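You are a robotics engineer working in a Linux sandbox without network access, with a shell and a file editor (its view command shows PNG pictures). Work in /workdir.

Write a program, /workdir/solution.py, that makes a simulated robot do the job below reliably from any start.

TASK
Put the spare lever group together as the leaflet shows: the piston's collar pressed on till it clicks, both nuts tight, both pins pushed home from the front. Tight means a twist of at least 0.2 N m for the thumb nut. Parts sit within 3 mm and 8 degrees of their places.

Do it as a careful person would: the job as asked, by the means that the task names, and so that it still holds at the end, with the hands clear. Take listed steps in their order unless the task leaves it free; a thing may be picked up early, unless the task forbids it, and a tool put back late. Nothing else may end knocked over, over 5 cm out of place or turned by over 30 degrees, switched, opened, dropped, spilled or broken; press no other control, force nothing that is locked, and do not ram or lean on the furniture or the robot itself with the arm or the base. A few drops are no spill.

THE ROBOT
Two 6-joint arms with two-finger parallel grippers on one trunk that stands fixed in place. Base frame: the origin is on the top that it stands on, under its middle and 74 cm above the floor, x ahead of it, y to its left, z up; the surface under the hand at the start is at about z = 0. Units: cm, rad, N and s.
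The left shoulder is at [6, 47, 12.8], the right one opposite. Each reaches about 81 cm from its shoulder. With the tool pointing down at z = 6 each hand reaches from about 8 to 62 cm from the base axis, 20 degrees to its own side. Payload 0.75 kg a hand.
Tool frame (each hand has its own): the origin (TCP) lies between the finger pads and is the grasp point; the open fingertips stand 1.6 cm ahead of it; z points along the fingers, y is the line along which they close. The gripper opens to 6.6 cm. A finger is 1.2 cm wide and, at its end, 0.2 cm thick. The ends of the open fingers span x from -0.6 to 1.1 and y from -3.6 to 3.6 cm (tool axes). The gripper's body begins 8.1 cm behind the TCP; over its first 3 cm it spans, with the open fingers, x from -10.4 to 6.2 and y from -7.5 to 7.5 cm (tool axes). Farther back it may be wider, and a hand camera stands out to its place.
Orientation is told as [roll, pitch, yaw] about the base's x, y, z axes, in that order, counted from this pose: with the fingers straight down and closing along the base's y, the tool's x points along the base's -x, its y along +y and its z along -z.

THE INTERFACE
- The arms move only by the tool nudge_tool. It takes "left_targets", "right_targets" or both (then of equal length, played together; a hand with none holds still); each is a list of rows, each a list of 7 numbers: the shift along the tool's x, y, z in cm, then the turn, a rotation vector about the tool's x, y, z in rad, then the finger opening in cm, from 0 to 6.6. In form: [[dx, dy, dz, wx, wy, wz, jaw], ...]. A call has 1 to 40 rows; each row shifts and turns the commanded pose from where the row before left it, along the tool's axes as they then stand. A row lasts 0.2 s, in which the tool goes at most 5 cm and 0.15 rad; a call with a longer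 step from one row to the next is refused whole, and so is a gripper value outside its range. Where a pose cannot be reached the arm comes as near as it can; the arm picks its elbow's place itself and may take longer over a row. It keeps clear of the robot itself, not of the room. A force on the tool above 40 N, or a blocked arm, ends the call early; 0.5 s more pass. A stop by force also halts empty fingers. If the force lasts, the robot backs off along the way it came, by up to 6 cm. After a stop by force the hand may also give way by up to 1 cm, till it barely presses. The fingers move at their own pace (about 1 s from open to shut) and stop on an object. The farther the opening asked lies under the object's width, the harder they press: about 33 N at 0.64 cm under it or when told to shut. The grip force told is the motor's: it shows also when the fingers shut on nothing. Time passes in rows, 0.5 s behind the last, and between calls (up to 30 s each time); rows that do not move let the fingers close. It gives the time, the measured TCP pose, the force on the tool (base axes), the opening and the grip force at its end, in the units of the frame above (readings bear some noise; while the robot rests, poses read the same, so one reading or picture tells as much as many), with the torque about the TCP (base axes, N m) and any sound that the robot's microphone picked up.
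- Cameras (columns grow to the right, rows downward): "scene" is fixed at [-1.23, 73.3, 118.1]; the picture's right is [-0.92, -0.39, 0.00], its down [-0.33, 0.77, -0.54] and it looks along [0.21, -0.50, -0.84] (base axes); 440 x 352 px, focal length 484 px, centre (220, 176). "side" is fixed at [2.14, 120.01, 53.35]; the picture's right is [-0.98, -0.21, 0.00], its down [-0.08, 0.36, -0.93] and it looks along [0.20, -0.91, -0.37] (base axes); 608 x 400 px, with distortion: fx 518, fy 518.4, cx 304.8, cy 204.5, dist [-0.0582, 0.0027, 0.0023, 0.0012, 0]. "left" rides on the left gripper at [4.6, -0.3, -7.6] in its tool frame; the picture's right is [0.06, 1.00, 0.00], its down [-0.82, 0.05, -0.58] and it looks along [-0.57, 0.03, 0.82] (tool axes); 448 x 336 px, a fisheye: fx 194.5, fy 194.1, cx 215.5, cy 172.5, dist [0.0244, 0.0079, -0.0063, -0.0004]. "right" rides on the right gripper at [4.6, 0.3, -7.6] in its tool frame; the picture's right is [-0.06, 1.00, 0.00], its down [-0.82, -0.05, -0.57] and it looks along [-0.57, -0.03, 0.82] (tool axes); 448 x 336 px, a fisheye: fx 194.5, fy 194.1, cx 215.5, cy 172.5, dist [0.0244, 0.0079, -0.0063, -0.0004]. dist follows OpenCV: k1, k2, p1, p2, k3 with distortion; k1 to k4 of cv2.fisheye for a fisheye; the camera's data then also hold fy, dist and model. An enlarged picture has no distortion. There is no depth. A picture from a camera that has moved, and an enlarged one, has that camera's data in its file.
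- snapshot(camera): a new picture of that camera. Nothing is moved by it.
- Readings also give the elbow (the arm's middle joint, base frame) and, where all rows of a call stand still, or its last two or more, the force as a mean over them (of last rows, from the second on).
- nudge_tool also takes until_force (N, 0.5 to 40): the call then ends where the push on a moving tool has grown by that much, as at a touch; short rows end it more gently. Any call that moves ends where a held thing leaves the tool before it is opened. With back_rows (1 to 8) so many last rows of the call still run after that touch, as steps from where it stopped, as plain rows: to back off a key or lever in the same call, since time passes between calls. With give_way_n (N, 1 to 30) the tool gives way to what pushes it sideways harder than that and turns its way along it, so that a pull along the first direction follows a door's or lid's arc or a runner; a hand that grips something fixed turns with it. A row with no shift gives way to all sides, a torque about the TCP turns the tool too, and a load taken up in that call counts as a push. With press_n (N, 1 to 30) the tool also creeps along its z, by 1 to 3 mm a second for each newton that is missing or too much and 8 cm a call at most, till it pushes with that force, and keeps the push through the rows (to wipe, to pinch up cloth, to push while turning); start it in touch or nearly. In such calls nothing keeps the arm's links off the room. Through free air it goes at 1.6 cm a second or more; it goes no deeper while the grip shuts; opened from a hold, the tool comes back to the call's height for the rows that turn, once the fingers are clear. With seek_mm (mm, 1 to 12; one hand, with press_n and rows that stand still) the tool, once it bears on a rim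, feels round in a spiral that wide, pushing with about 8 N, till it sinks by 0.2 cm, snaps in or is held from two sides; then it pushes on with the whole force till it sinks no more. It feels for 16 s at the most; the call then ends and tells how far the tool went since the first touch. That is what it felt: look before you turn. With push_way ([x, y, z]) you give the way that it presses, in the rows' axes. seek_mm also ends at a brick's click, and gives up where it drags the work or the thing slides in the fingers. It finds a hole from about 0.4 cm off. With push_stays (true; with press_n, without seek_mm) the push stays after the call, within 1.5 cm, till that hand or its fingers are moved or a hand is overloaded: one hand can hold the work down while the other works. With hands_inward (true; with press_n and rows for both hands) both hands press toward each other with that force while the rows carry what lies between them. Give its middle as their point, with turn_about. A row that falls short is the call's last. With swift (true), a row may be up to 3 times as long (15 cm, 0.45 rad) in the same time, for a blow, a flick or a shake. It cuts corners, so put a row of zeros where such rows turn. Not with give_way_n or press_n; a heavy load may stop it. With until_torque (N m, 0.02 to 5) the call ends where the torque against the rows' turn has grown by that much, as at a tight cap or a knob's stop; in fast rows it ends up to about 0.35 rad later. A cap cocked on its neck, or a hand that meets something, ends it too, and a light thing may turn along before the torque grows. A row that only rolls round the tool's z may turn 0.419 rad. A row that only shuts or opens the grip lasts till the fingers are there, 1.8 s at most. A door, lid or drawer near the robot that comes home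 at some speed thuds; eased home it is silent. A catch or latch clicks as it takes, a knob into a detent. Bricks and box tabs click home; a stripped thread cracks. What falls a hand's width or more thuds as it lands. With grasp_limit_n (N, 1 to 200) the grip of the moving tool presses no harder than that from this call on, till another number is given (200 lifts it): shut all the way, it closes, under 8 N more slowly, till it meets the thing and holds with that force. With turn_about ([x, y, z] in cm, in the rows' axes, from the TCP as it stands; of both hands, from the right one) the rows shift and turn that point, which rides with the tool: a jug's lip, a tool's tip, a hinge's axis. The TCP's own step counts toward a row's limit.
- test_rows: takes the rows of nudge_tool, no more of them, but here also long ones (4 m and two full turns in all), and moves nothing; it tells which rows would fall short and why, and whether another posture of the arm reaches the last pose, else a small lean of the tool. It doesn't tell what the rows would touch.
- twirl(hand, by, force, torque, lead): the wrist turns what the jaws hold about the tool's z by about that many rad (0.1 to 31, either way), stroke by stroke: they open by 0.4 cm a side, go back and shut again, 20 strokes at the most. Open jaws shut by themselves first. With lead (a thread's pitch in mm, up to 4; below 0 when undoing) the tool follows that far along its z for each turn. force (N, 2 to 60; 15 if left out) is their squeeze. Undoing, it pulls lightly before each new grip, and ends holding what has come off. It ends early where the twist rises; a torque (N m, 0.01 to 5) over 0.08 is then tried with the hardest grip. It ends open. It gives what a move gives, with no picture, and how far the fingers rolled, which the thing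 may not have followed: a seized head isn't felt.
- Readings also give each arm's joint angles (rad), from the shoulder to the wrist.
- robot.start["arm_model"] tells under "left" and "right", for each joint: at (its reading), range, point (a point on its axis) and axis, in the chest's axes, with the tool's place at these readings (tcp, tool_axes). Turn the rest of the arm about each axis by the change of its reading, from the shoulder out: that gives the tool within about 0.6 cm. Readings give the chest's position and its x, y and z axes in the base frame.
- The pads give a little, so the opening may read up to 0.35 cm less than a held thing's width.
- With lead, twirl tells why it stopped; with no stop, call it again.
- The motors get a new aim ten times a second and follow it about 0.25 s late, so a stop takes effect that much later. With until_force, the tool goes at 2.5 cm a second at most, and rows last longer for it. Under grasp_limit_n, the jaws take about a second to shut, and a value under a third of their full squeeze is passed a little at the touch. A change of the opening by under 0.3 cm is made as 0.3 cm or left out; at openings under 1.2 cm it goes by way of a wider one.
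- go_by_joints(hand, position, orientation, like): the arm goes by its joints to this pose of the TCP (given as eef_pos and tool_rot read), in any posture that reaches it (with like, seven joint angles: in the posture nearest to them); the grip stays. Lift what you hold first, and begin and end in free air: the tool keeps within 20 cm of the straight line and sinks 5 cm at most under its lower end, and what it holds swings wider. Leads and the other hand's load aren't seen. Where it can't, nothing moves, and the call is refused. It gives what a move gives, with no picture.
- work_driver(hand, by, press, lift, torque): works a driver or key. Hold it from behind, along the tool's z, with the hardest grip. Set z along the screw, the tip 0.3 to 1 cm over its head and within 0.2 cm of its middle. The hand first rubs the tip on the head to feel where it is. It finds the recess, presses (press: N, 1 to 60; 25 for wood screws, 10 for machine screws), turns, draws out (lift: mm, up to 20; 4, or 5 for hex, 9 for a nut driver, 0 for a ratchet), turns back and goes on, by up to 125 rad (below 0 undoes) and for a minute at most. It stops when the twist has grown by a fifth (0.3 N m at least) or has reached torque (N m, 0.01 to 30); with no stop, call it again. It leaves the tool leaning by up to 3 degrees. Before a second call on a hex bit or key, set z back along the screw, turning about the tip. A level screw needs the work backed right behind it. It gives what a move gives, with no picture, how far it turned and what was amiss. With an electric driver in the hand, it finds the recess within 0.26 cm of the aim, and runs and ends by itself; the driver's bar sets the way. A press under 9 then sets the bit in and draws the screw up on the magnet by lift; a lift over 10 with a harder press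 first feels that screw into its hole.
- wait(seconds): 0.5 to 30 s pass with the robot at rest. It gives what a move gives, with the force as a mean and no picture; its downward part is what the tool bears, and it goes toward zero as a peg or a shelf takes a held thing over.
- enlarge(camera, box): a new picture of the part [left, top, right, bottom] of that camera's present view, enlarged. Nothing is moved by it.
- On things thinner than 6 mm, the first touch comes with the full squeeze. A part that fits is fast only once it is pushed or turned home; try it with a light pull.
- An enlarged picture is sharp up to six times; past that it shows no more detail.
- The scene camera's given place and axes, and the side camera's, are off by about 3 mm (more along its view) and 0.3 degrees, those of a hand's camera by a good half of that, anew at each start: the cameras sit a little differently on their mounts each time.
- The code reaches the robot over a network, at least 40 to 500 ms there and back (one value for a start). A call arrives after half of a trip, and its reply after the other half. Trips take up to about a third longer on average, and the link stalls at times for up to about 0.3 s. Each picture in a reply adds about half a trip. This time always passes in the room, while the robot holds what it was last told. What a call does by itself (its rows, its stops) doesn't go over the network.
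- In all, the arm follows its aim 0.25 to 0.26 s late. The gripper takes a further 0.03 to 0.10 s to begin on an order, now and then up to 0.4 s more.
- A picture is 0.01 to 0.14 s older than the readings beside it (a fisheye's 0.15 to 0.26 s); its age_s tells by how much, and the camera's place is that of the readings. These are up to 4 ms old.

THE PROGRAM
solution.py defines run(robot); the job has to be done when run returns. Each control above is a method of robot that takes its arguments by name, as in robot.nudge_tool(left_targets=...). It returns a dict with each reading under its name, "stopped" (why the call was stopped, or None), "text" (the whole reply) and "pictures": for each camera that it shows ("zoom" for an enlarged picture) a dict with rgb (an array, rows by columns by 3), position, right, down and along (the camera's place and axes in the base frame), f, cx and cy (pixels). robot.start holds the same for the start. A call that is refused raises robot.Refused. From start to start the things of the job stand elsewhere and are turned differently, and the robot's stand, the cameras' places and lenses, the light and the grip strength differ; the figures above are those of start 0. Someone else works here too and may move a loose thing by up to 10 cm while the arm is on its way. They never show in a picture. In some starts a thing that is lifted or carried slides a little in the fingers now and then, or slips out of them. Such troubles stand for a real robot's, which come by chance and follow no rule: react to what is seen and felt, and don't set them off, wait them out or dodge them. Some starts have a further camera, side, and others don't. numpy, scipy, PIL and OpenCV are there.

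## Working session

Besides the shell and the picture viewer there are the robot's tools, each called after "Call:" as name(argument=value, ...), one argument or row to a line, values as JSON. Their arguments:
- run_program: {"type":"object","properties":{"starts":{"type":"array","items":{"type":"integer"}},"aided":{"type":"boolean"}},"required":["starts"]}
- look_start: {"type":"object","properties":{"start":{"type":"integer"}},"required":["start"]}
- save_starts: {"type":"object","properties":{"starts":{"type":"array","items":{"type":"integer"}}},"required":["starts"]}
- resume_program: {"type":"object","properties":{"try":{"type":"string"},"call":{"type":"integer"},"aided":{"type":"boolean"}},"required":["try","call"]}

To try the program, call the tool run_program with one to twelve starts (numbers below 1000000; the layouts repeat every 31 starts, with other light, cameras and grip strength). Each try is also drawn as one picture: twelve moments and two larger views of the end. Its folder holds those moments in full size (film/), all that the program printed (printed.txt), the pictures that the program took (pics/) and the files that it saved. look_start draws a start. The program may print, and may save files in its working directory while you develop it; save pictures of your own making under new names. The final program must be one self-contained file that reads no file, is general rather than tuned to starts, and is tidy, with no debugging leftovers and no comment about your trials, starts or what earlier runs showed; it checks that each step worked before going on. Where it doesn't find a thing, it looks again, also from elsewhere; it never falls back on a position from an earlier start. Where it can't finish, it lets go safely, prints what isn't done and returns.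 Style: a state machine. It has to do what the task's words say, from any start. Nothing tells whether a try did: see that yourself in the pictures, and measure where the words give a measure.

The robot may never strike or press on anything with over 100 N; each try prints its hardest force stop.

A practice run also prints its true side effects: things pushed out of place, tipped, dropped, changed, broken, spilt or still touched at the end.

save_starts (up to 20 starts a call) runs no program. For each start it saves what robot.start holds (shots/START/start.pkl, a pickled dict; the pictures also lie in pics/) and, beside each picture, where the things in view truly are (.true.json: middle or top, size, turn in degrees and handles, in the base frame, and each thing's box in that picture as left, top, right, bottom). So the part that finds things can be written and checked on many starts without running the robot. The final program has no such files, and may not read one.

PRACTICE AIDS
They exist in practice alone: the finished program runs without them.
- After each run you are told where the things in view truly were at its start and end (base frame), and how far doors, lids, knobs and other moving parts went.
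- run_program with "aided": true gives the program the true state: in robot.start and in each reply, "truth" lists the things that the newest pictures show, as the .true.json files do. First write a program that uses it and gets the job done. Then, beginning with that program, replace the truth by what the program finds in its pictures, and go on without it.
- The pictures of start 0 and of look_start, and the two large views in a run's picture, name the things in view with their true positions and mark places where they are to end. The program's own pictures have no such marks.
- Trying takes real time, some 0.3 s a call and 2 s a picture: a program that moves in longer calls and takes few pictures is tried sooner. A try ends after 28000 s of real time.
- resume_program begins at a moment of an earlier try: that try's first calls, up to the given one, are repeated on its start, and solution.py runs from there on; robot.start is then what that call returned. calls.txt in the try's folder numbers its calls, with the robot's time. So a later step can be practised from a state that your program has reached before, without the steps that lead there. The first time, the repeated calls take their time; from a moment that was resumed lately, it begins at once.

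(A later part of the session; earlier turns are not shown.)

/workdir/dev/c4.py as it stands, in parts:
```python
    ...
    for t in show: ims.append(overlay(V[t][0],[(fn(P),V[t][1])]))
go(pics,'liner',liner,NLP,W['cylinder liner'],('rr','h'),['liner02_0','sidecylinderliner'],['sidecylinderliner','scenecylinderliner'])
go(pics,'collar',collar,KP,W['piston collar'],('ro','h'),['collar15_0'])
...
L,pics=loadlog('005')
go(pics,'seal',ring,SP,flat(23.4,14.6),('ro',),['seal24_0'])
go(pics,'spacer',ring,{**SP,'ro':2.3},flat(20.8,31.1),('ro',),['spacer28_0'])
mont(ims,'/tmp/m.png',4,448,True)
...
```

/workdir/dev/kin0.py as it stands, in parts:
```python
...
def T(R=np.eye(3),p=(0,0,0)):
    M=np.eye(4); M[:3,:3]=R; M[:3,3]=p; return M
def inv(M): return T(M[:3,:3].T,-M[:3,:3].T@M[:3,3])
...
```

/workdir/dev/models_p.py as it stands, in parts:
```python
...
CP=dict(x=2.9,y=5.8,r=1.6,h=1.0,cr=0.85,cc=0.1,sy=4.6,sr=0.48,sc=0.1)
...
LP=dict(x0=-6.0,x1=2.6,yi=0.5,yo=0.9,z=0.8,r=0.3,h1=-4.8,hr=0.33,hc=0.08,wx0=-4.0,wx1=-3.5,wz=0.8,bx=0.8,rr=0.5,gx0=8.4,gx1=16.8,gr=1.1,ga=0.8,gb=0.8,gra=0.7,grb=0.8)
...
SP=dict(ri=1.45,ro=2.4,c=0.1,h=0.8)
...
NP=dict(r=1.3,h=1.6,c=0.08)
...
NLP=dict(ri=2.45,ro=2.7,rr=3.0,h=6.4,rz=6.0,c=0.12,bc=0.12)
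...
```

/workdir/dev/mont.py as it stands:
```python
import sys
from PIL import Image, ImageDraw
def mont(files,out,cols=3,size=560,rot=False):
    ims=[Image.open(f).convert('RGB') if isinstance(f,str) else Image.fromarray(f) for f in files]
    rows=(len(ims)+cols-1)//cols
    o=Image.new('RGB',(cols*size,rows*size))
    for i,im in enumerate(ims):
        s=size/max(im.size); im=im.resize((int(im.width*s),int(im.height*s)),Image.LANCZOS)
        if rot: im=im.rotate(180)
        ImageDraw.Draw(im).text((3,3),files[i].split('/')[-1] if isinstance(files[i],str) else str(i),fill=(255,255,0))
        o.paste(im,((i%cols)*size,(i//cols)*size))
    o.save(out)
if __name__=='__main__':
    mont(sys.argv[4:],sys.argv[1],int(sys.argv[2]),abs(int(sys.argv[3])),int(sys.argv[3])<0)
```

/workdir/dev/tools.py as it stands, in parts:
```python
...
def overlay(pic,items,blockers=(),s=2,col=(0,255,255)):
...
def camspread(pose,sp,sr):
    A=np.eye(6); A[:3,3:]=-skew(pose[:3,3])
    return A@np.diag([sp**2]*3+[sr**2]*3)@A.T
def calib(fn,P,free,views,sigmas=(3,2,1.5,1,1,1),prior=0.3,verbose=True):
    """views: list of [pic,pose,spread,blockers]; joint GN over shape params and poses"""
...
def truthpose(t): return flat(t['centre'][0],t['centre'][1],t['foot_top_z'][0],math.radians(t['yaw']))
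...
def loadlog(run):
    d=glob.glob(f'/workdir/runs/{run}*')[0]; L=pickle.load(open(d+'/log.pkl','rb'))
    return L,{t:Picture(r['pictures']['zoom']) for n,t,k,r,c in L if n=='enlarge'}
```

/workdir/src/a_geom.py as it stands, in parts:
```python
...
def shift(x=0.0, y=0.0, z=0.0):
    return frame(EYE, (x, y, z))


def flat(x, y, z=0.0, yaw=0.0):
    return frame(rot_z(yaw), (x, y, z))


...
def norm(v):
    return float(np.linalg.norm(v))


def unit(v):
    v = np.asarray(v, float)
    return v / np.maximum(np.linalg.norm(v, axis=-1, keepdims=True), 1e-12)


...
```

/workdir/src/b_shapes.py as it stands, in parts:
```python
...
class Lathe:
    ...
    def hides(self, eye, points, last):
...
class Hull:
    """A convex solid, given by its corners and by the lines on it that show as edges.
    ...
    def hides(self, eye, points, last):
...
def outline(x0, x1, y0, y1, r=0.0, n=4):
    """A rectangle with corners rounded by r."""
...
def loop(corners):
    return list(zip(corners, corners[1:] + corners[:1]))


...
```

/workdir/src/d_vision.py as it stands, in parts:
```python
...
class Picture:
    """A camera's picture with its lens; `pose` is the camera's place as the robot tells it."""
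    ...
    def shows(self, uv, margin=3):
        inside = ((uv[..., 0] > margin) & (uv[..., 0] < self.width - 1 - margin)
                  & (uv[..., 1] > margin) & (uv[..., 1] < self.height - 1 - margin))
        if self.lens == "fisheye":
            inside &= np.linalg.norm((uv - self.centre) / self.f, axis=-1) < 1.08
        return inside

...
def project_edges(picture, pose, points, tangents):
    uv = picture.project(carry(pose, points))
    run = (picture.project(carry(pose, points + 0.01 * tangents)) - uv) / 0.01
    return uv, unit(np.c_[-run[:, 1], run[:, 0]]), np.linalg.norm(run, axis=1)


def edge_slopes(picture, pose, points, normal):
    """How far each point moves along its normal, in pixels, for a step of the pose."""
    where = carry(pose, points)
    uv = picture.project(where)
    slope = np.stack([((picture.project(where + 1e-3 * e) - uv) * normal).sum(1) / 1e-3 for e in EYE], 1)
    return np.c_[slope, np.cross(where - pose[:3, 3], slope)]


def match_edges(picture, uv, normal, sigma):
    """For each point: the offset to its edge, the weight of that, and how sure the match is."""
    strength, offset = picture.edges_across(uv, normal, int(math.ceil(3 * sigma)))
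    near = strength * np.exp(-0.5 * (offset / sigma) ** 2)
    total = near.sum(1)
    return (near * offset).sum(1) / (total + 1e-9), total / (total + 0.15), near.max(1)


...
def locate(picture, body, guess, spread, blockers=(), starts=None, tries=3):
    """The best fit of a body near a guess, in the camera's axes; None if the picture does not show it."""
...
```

View /tmp/m.png

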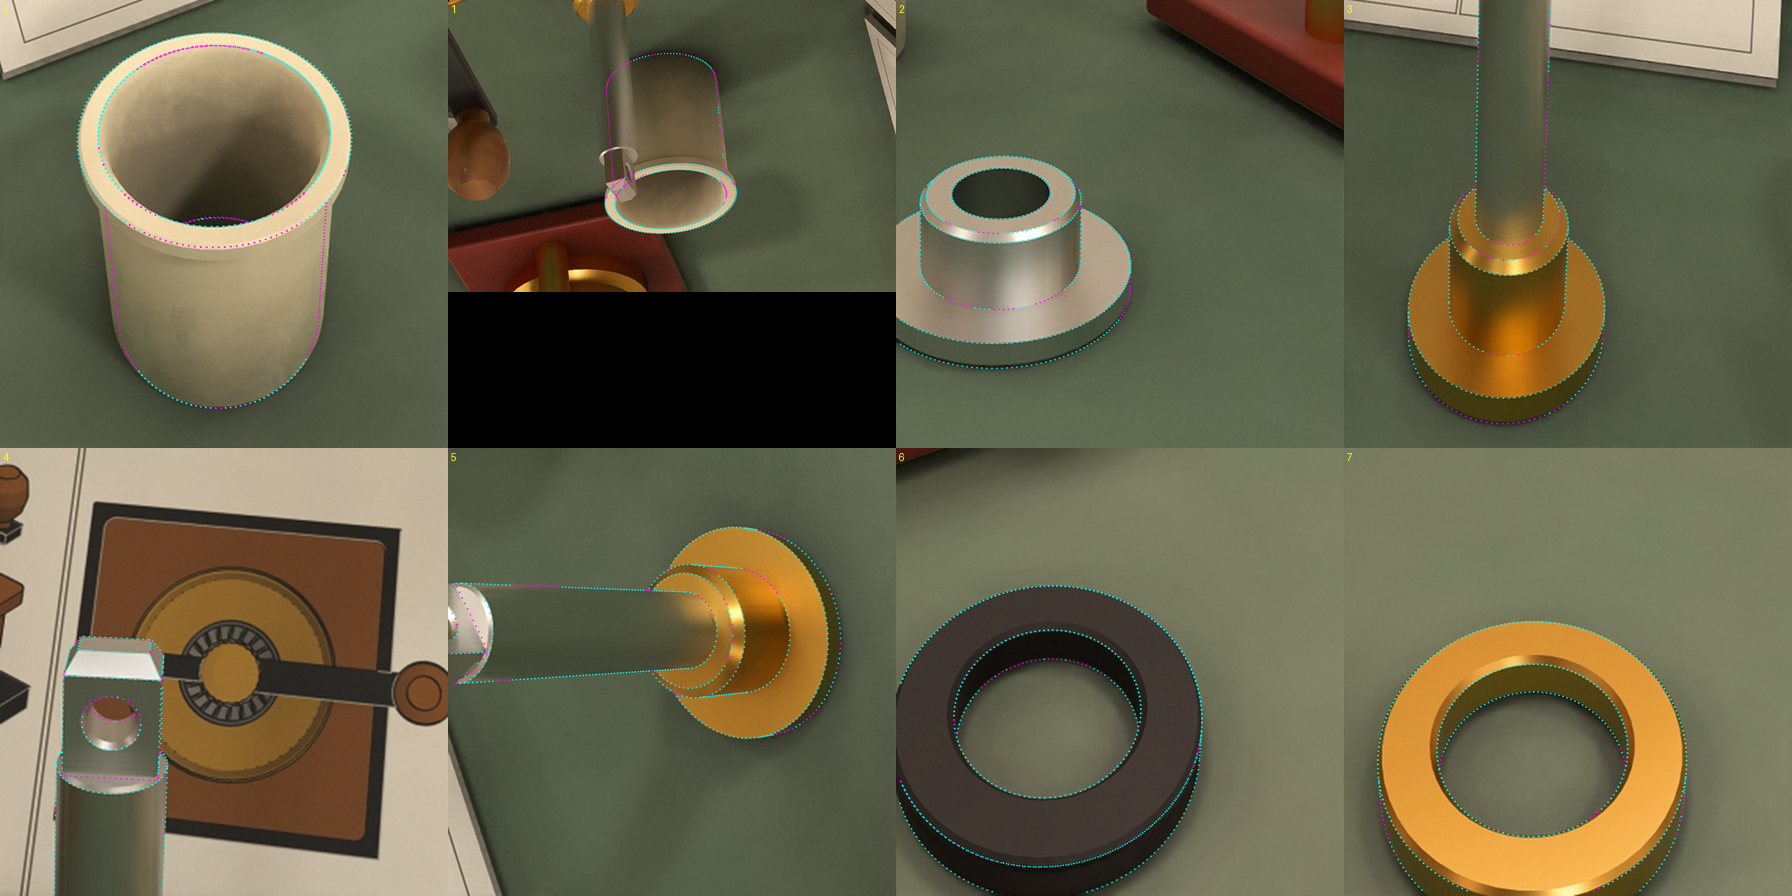

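View /tmp/m2.png

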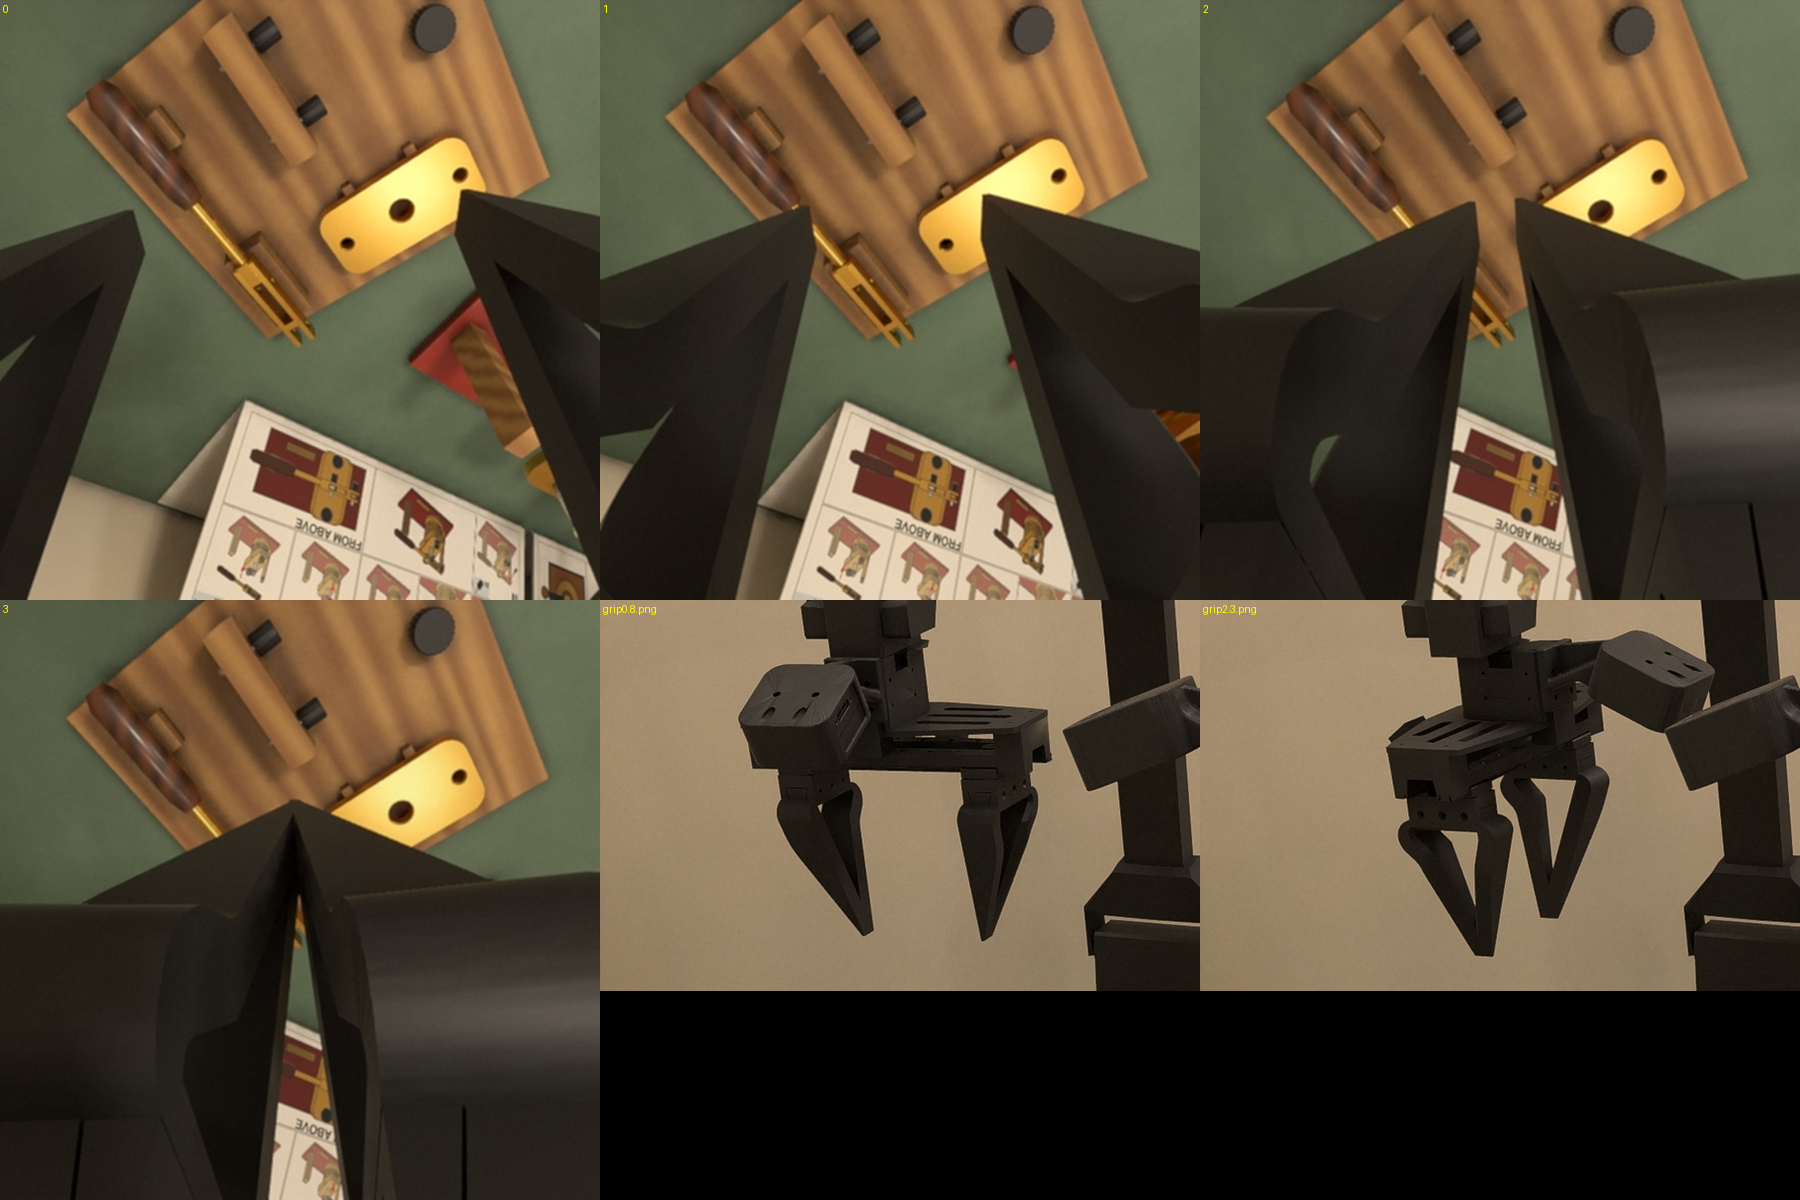

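```bash
cd /workdir/dev; cat >> models_p.py <<'EOF'
FP=dict(x0=-0.4,x1=0.8,z=1.6,t=0.2,yi=0.0,X0=-2.0,X1=2.4,YI=0.25,YO=2.0,Z=-3.5)
def fingers(P,w):
    out=[]
    for s in (1,-1):
        tip=[(x,s*(w/2+y),P['z']) for x,y in outline(P['x0'],P['x1'],P['yi'],P['t'])]
        root=[(x,s*(w/2+y),P['Z']) for x,y in outline(P['X0'],P['X1'],P['YI'],P['YO'])]
        out.append(Hull(tip+root,loop(tip)+[(tip[i],root[i]) for i in (0,2)]))
    return out
EOF
cat > c5.py <<'EOF'
from tools import *
from kin0 import pose as rpose
from scipy.optimize import least_squares
ims=[]
L,pics=loadlog('005')
def go(pics,pre,fn,P,M,free,show,extra=()):
    V={}
    for t,p in pics.items():
        if t.startswith(pre) and t[-1]=='0' or t in extra:
            g=inv(p.pose)@M; f=locate(p,fn(P),g,camspread(g,0.6,0.04),tries=8); print(t,round(f.score,2),end='; ')
            V[t]=[p,f.pose,camspread(g,0.6,0.05),()]
    P=calib(fn,P,free,list(V.values()),(2,1.5,1.5,1))
    for t in show: ims.append(overlay(V[t][0],[(fn(P),V[t][1])]))
go(pics,'seal',ring,{**SP,'c':0.1},flat(23.4,14.6),('ri','c'),['seal24_0'])
go(pics,'spacer',ring,{**SP,'ro':2.3,'c':0.1},flat(20.8,31.1),('ri','c'),['spacer28_0'])
go(pics,'cover',cover,{**CP,'r':1.4,'cr':0.87,'sr':0.45},flat(32.2,-17.2,1.8,math.radians(-88)),('r','cr','cc','sr','sc'),[])
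go(pics,'fork',lever,{**LP,'yi':.44,'yo':.84,'wx0':-4.08,'bx':.73,'rr':.48,'hr':.343},flat(43.9,-23.4,3.9,math.radians(-88))@shift(-5.4),('hr','hc','r'),[])
go(pics,'nuts',nut,NP,flat(25.7,-32.5,0.8),('c','r'),['nuts58_0'])
L,pics=loadlog('006'); W={t['name']:truthpose(t) for t in L[0][3]['truth']}
go(pics,'liner',liner,{**NLP,'rz':6.1,'ri':2.44},W['cylinder liner'],('ri','ro','rz','c','bc'),['liner02_0'],['sidecylinderliner','scenecylinderliner'])
# fingers
P=dict(FP)
for h in('left','right'):
    rs=[(t,r) for n,t,k,r,c in L if t.startswith('tips'+h)]
    mount=inv(rpose(L[0][3],h))@Picture(L[0][3]['pictures'][h]).pose
    ws=[6.6,4.99,3.5,1.99,0.79]; ps=[pics[t] for t,_ in rs[:5]]; keys=['x0','x1','z','t','yi','X0','X1','YI','YO']
    P=dict(FP); dy=0
    for sigma in (8,6,4,3,2,1.5,1):
      for rep in range(3):
        A=[];b=[]
        for p,w in zip(ps,ws):
            M=inv(mount)@shift(0,dy,0); body=fingers(P,w); eye=inv(M)[:3,3]
            def pts(P): 
                return [np.vstack(x) for x in zip(*[(np.array(a)+np.outer(np.linspace(.05,.95,30 if norm(a-c)>2 else 10 if norm(a-c)>.5 else 2),c-a),np.tile(unit(c-a),(30 if norm(a-c)>2 else 10 if norm(a-c)>.5 else 2,1))) for s in fingers(P,w) for a,c in s.lines])]
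            q,t=pts(P); last=1-0.04/np.linalg.norm(q-eye,axis=1); keep=~(body[0].hides(eye,q,last)|body[1].hides(eye,q,last))&(q[:,2]>-1.5)
            uv,n,_=project_edges(p,M,q,t); keep&=p.shows(uv)
            off,wt,_=match_edges(p,uv[keep],n[keep],sigma); J=edge_slopes(p,M,q[keep],n[keep])[:,:3]@M[:3,:3]
            K=np.c_[np.stack([((pts({**P,k:P[k]+1e-3})[0]-q)[keep]/1e-3*J).sum(1) for k in keys],1),J[:,1]]
            A.append(K*np.sqrt(wt)[:,None]); b.append(off*np.sqrt(wt))
        A=np.vstack(A);b=np.concatenate(b); d=np.linalg.solve(A.T@A+np.eye(len(keys)+1)*30,A.T@b)
        for k,x in zip(keys,d): P[k]+=x
        dy+=d[-1]
    print(h,mount[:3,3],{k:round(float(v),3) for k,v in P.items()},dy)
    for i in (0,3): ims.append(overlay(ps[i],[(fingers(P,ws[i]),M)]))
mont(ims,'/tmp/m.png',4,448)
# tips across starts
for i in range(0,31,3):
    s=pickle.load(open(f'/workdir/shots/{i}/start.pkl','rb')); out=[]
    for h in('left','right'):
        p=Picture(s['pictures'][h]); M=inv(p.pose)@rpose(s,h); f=locate(p,fingers(P,6.6),M,np.diag([.2]*3+[.003]*3)**2); out+=[inv(M)[:3,3],inv(f.pose)[:3,3]]
    print(i,*np.round(out,2))
EOF
python3 c5.py
```

```text
seal24_0 0.63; seal25_0 0.55; score [0.75 0.61]
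ri=1.450±0.002, c=0.081±0.001
spacer27_0 0.47; spacer28_0 0.5; spacer29_0 0.5; score [0.82 0.81 0.82]
ri=1.428±0.001, c=0.087±0.001
cover35_0 0.84; cover36_0 0.83; cover38_0 0.84; cover39_0 0.84; score [0.87 0.85 0.85 0.86]
r=1.394±0.011, cr=0.844±0.005, cc=0.115±0.007, sr=0.454±0.004, sc=0.117±0.005
fork45_0 0.8; fork46_0 0.77; fork47_0 0.75; fork48_0 0.74; fork49_0 0.75; score [0.79 0.77 0.76 0.73 0.75]
hr=0.344±0.003, hc=0.081±0.003, r=0.265±0.013
nuts55_0 0.75; nuts56_0 0.71; nuts58_0 0.69; nuts59_0 0.65; score [0.77 0.74 0.69 0.65]
c=0.006±0.003, r=1.253±0.012
liner01_0 0.68; liner02_0 0.61; sidecylinderliner 0.55; scenecylinderliner 0.64; score [0.72 0.68 0.59 0.67]
ri=2.416±0.002, ro=2.715±0.003, rz=6.041±0.007, c=0.133±0.002, bc=0.164±0.011
left [ 4.503 -0.192 -7.561] {'x0': -0.623, 'x1': 0.647, 'z': 1.634, 't': 0.006, 'yi': 0.09, 'X0': -2.536, 'X1': 1.565, 'YI': 0.541, 'YO': 2.632, 'Z': -3.5} 0.13736637491892587
right [ 4.547  0.214 -7.635] {'x0': -0.233, 'x1': 0.807, 'z': 1.567, 't': 0.001, 'yi': -0.001, 'X0': -2.114, 'X1': 1.654, 'YI': 0.522, 'YO': 2.794, 'Z': -3.5} -0.13144167028621798
0 [ 4.55 -0.31 -7.57] [ 4.42 -0.15 -7.63] [ 4.65  0.2  -7.62] [ 4.63  0.27 -7.73]
3 [ 4.62 -0.34 -7.59] [ 4.82 -0.54 -7.96] [ 4.7   0.24 -7.62] [ 4.61  0.35 -7.71]
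6 [ 4.55 -0.21 -7.57] [ 4.56 -0.37 -7.34] [ 4.57  0.25 -7.63] [ 4.46  0.32 -7.54]
9 [ 4.72 -0.4  -7.58] [ 4.77 -0.25 -7.89] [ 4.71  0.28 -7.61] [ 4.56  0.19 -7.61]
12 [ 4.63 -0.42 -7.57] [ 4.35 -0.27 -7.59] [ 4.7   0.23 -7.65] [ 4.59  0.17 -7.51]
15 [ 4.77 -0.27 -7.57] [ 4.47 -0.23 -7.39] [ 4.7   0.34 -7.65] [ 4.51  0.42 -7.31]
18 [ 4.65 -0.12 -7.55] [ 4.5  -0.29 -7.58] [ 4.66  0.36 -7.55] [ 4.41  0.29 -7.73]
21 [ 4.75 -0.19 -7.58] [ 4.63 -0.44 -7.64] [ 4.64  0.38 -7.64] [ 4.5   0.25 -7.48]
24 [ 4.63 -0.4  -7.57] [ 4.39 -0.3  -7.71] [ 4.72  0.21 -7.66] [ 4.7   0.3  -7.86]
27 [ 4.81 -0.27 -7.56] [ 4.34 -0.3  -7.48] [ 4.7   0.34 -7.63] [ 4.52  0.16 -7.69]
30 [ 4.68 -0.16 -7.57] [ 4.2  -0.38 -7.45] [ 4.6   0.33 -7.61] [ 4.77  0.4  -7.92]
```

View /tmp/m.png

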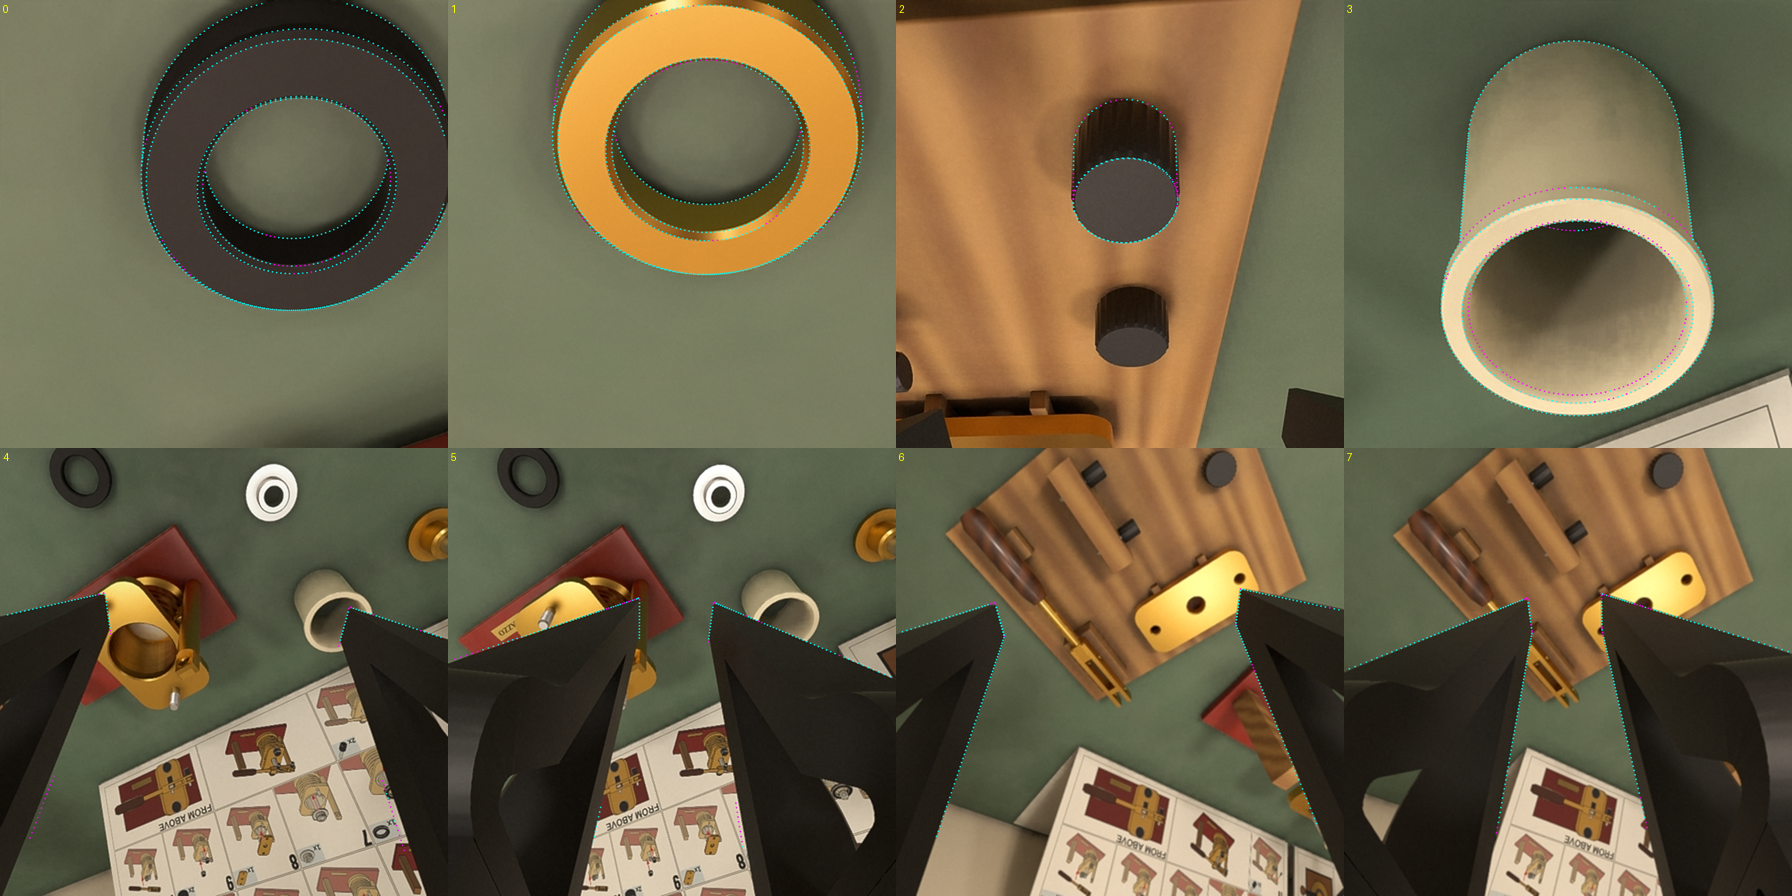

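```bash
cd /workdir && ls -la . src dev runs && wc -l src/* dev/*.py
```

```text
.:
total 44
drwxr-xr-x  8 agent agent 4096 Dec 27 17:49 .
drwxr-xr-x 22 root  root  4096 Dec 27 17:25 ..
drwxr-xr-x  2 agent agent 4096 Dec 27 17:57 dev
drwxr-xr-x  2 agent agent 4096 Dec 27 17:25 pics
drwxr-xr-x  6 agent agent 4096 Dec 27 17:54 runs
drwxr-xr-x 33 agent agent 4096 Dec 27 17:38 shots
-rw-r--r--  1 agent agent 7880 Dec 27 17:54 solution.py
drwxr-xr-x  2 agent agent 4096 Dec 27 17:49 src
drwxr-xr-x  3 agent agent 4096 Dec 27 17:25 start0

dev:
total 72
drwxr-xr-x 2 agent agent 4096 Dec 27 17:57 .
drwxr-xr-x 8 agent agent 4096 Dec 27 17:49 ..
-rw-r--r-- 1 agent agent 2000 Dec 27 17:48 ba0.py
-rw-r--r-- 1 agent agent 2242 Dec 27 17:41 base0.py
-rw-r--r-- 1 agent agent  959 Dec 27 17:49 c1.py
-rw-r--r-- 1 agent agent 1277 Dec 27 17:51 c2.py
-rw-r--r-- 1 agent agent 1238 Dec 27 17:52 c3.py
-rw-r--r-- 1 agent agent 1526 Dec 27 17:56 c4.py
-rw-r--r-- 1 agent agent 3235 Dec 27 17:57 c5.py
-rw-r--r-- 1 agent agent 3274 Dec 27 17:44 e2.py
-rw-r--r-- 1 agent agent 2899 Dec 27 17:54 e3.py
-rw-r--r-- 1 agent agent 2724 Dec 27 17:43 expl.py
-rw-r--r-- 1 agent agent  408 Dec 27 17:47 gridview.py
-rw-r--r-- 1 agent agent 2257 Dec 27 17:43 kin0.py
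-rw-r--r-- 1 agent agent 5673 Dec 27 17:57 models_p.py
-rw-r--r-- 1 agent agent  731 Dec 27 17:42 mont.py
-rw-r--r-- 1 agent agent 3264 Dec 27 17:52 tools.py

runs:
total 24
drwxr-xr-x 6 agent agent 4096 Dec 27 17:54 .
drwxr-xr-x 8 agent agent 4096 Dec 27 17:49 ..
drwxr-xr-x 4 agent agent 4096 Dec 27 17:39 003_start0
drwxr-xr-x 4 agent agent 4096 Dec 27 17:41 004_start16
drwxr-xr-x 4 agent agent 4096 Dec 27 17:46 005_start16
drwxr-xr-x 4 agent agent 4096 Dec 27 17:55 006_start10

src:
total 32
drwxr-xr-x 2 agent agent  4096 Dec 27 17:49 .
drwxr-xr-x 8 agent agent  4096 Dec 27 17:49 ..
-rw-r--r-- 1 agent agent  2265 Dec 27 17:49 a_geom.py
-rw-r--r-- 1 agent agent  6948 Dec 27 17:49 b_shapes.py
-rw-r--r-- 1 agent agent 10962 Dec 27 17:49 d_vision.py
  105 src/a_geom.py
  154 src/b_shapes.py
  200 src/d_vision.py
   26 dev/ba0.py
   47 dev/base0.py
   14 dev/c1.py
   17 dev/c2.py
   16 dev/c3.py
   26 dev/c4.py
   51 dev/c5.py
   50 dev/e2.py
   53 dev/e3.py
   55 dev/expl.py
    9 dev/gridview.py
   40 dev/kin0.py
   64 dev/models_p.py
   14 dev/mont.py
   59 dev/tools.py
 1000 total
```

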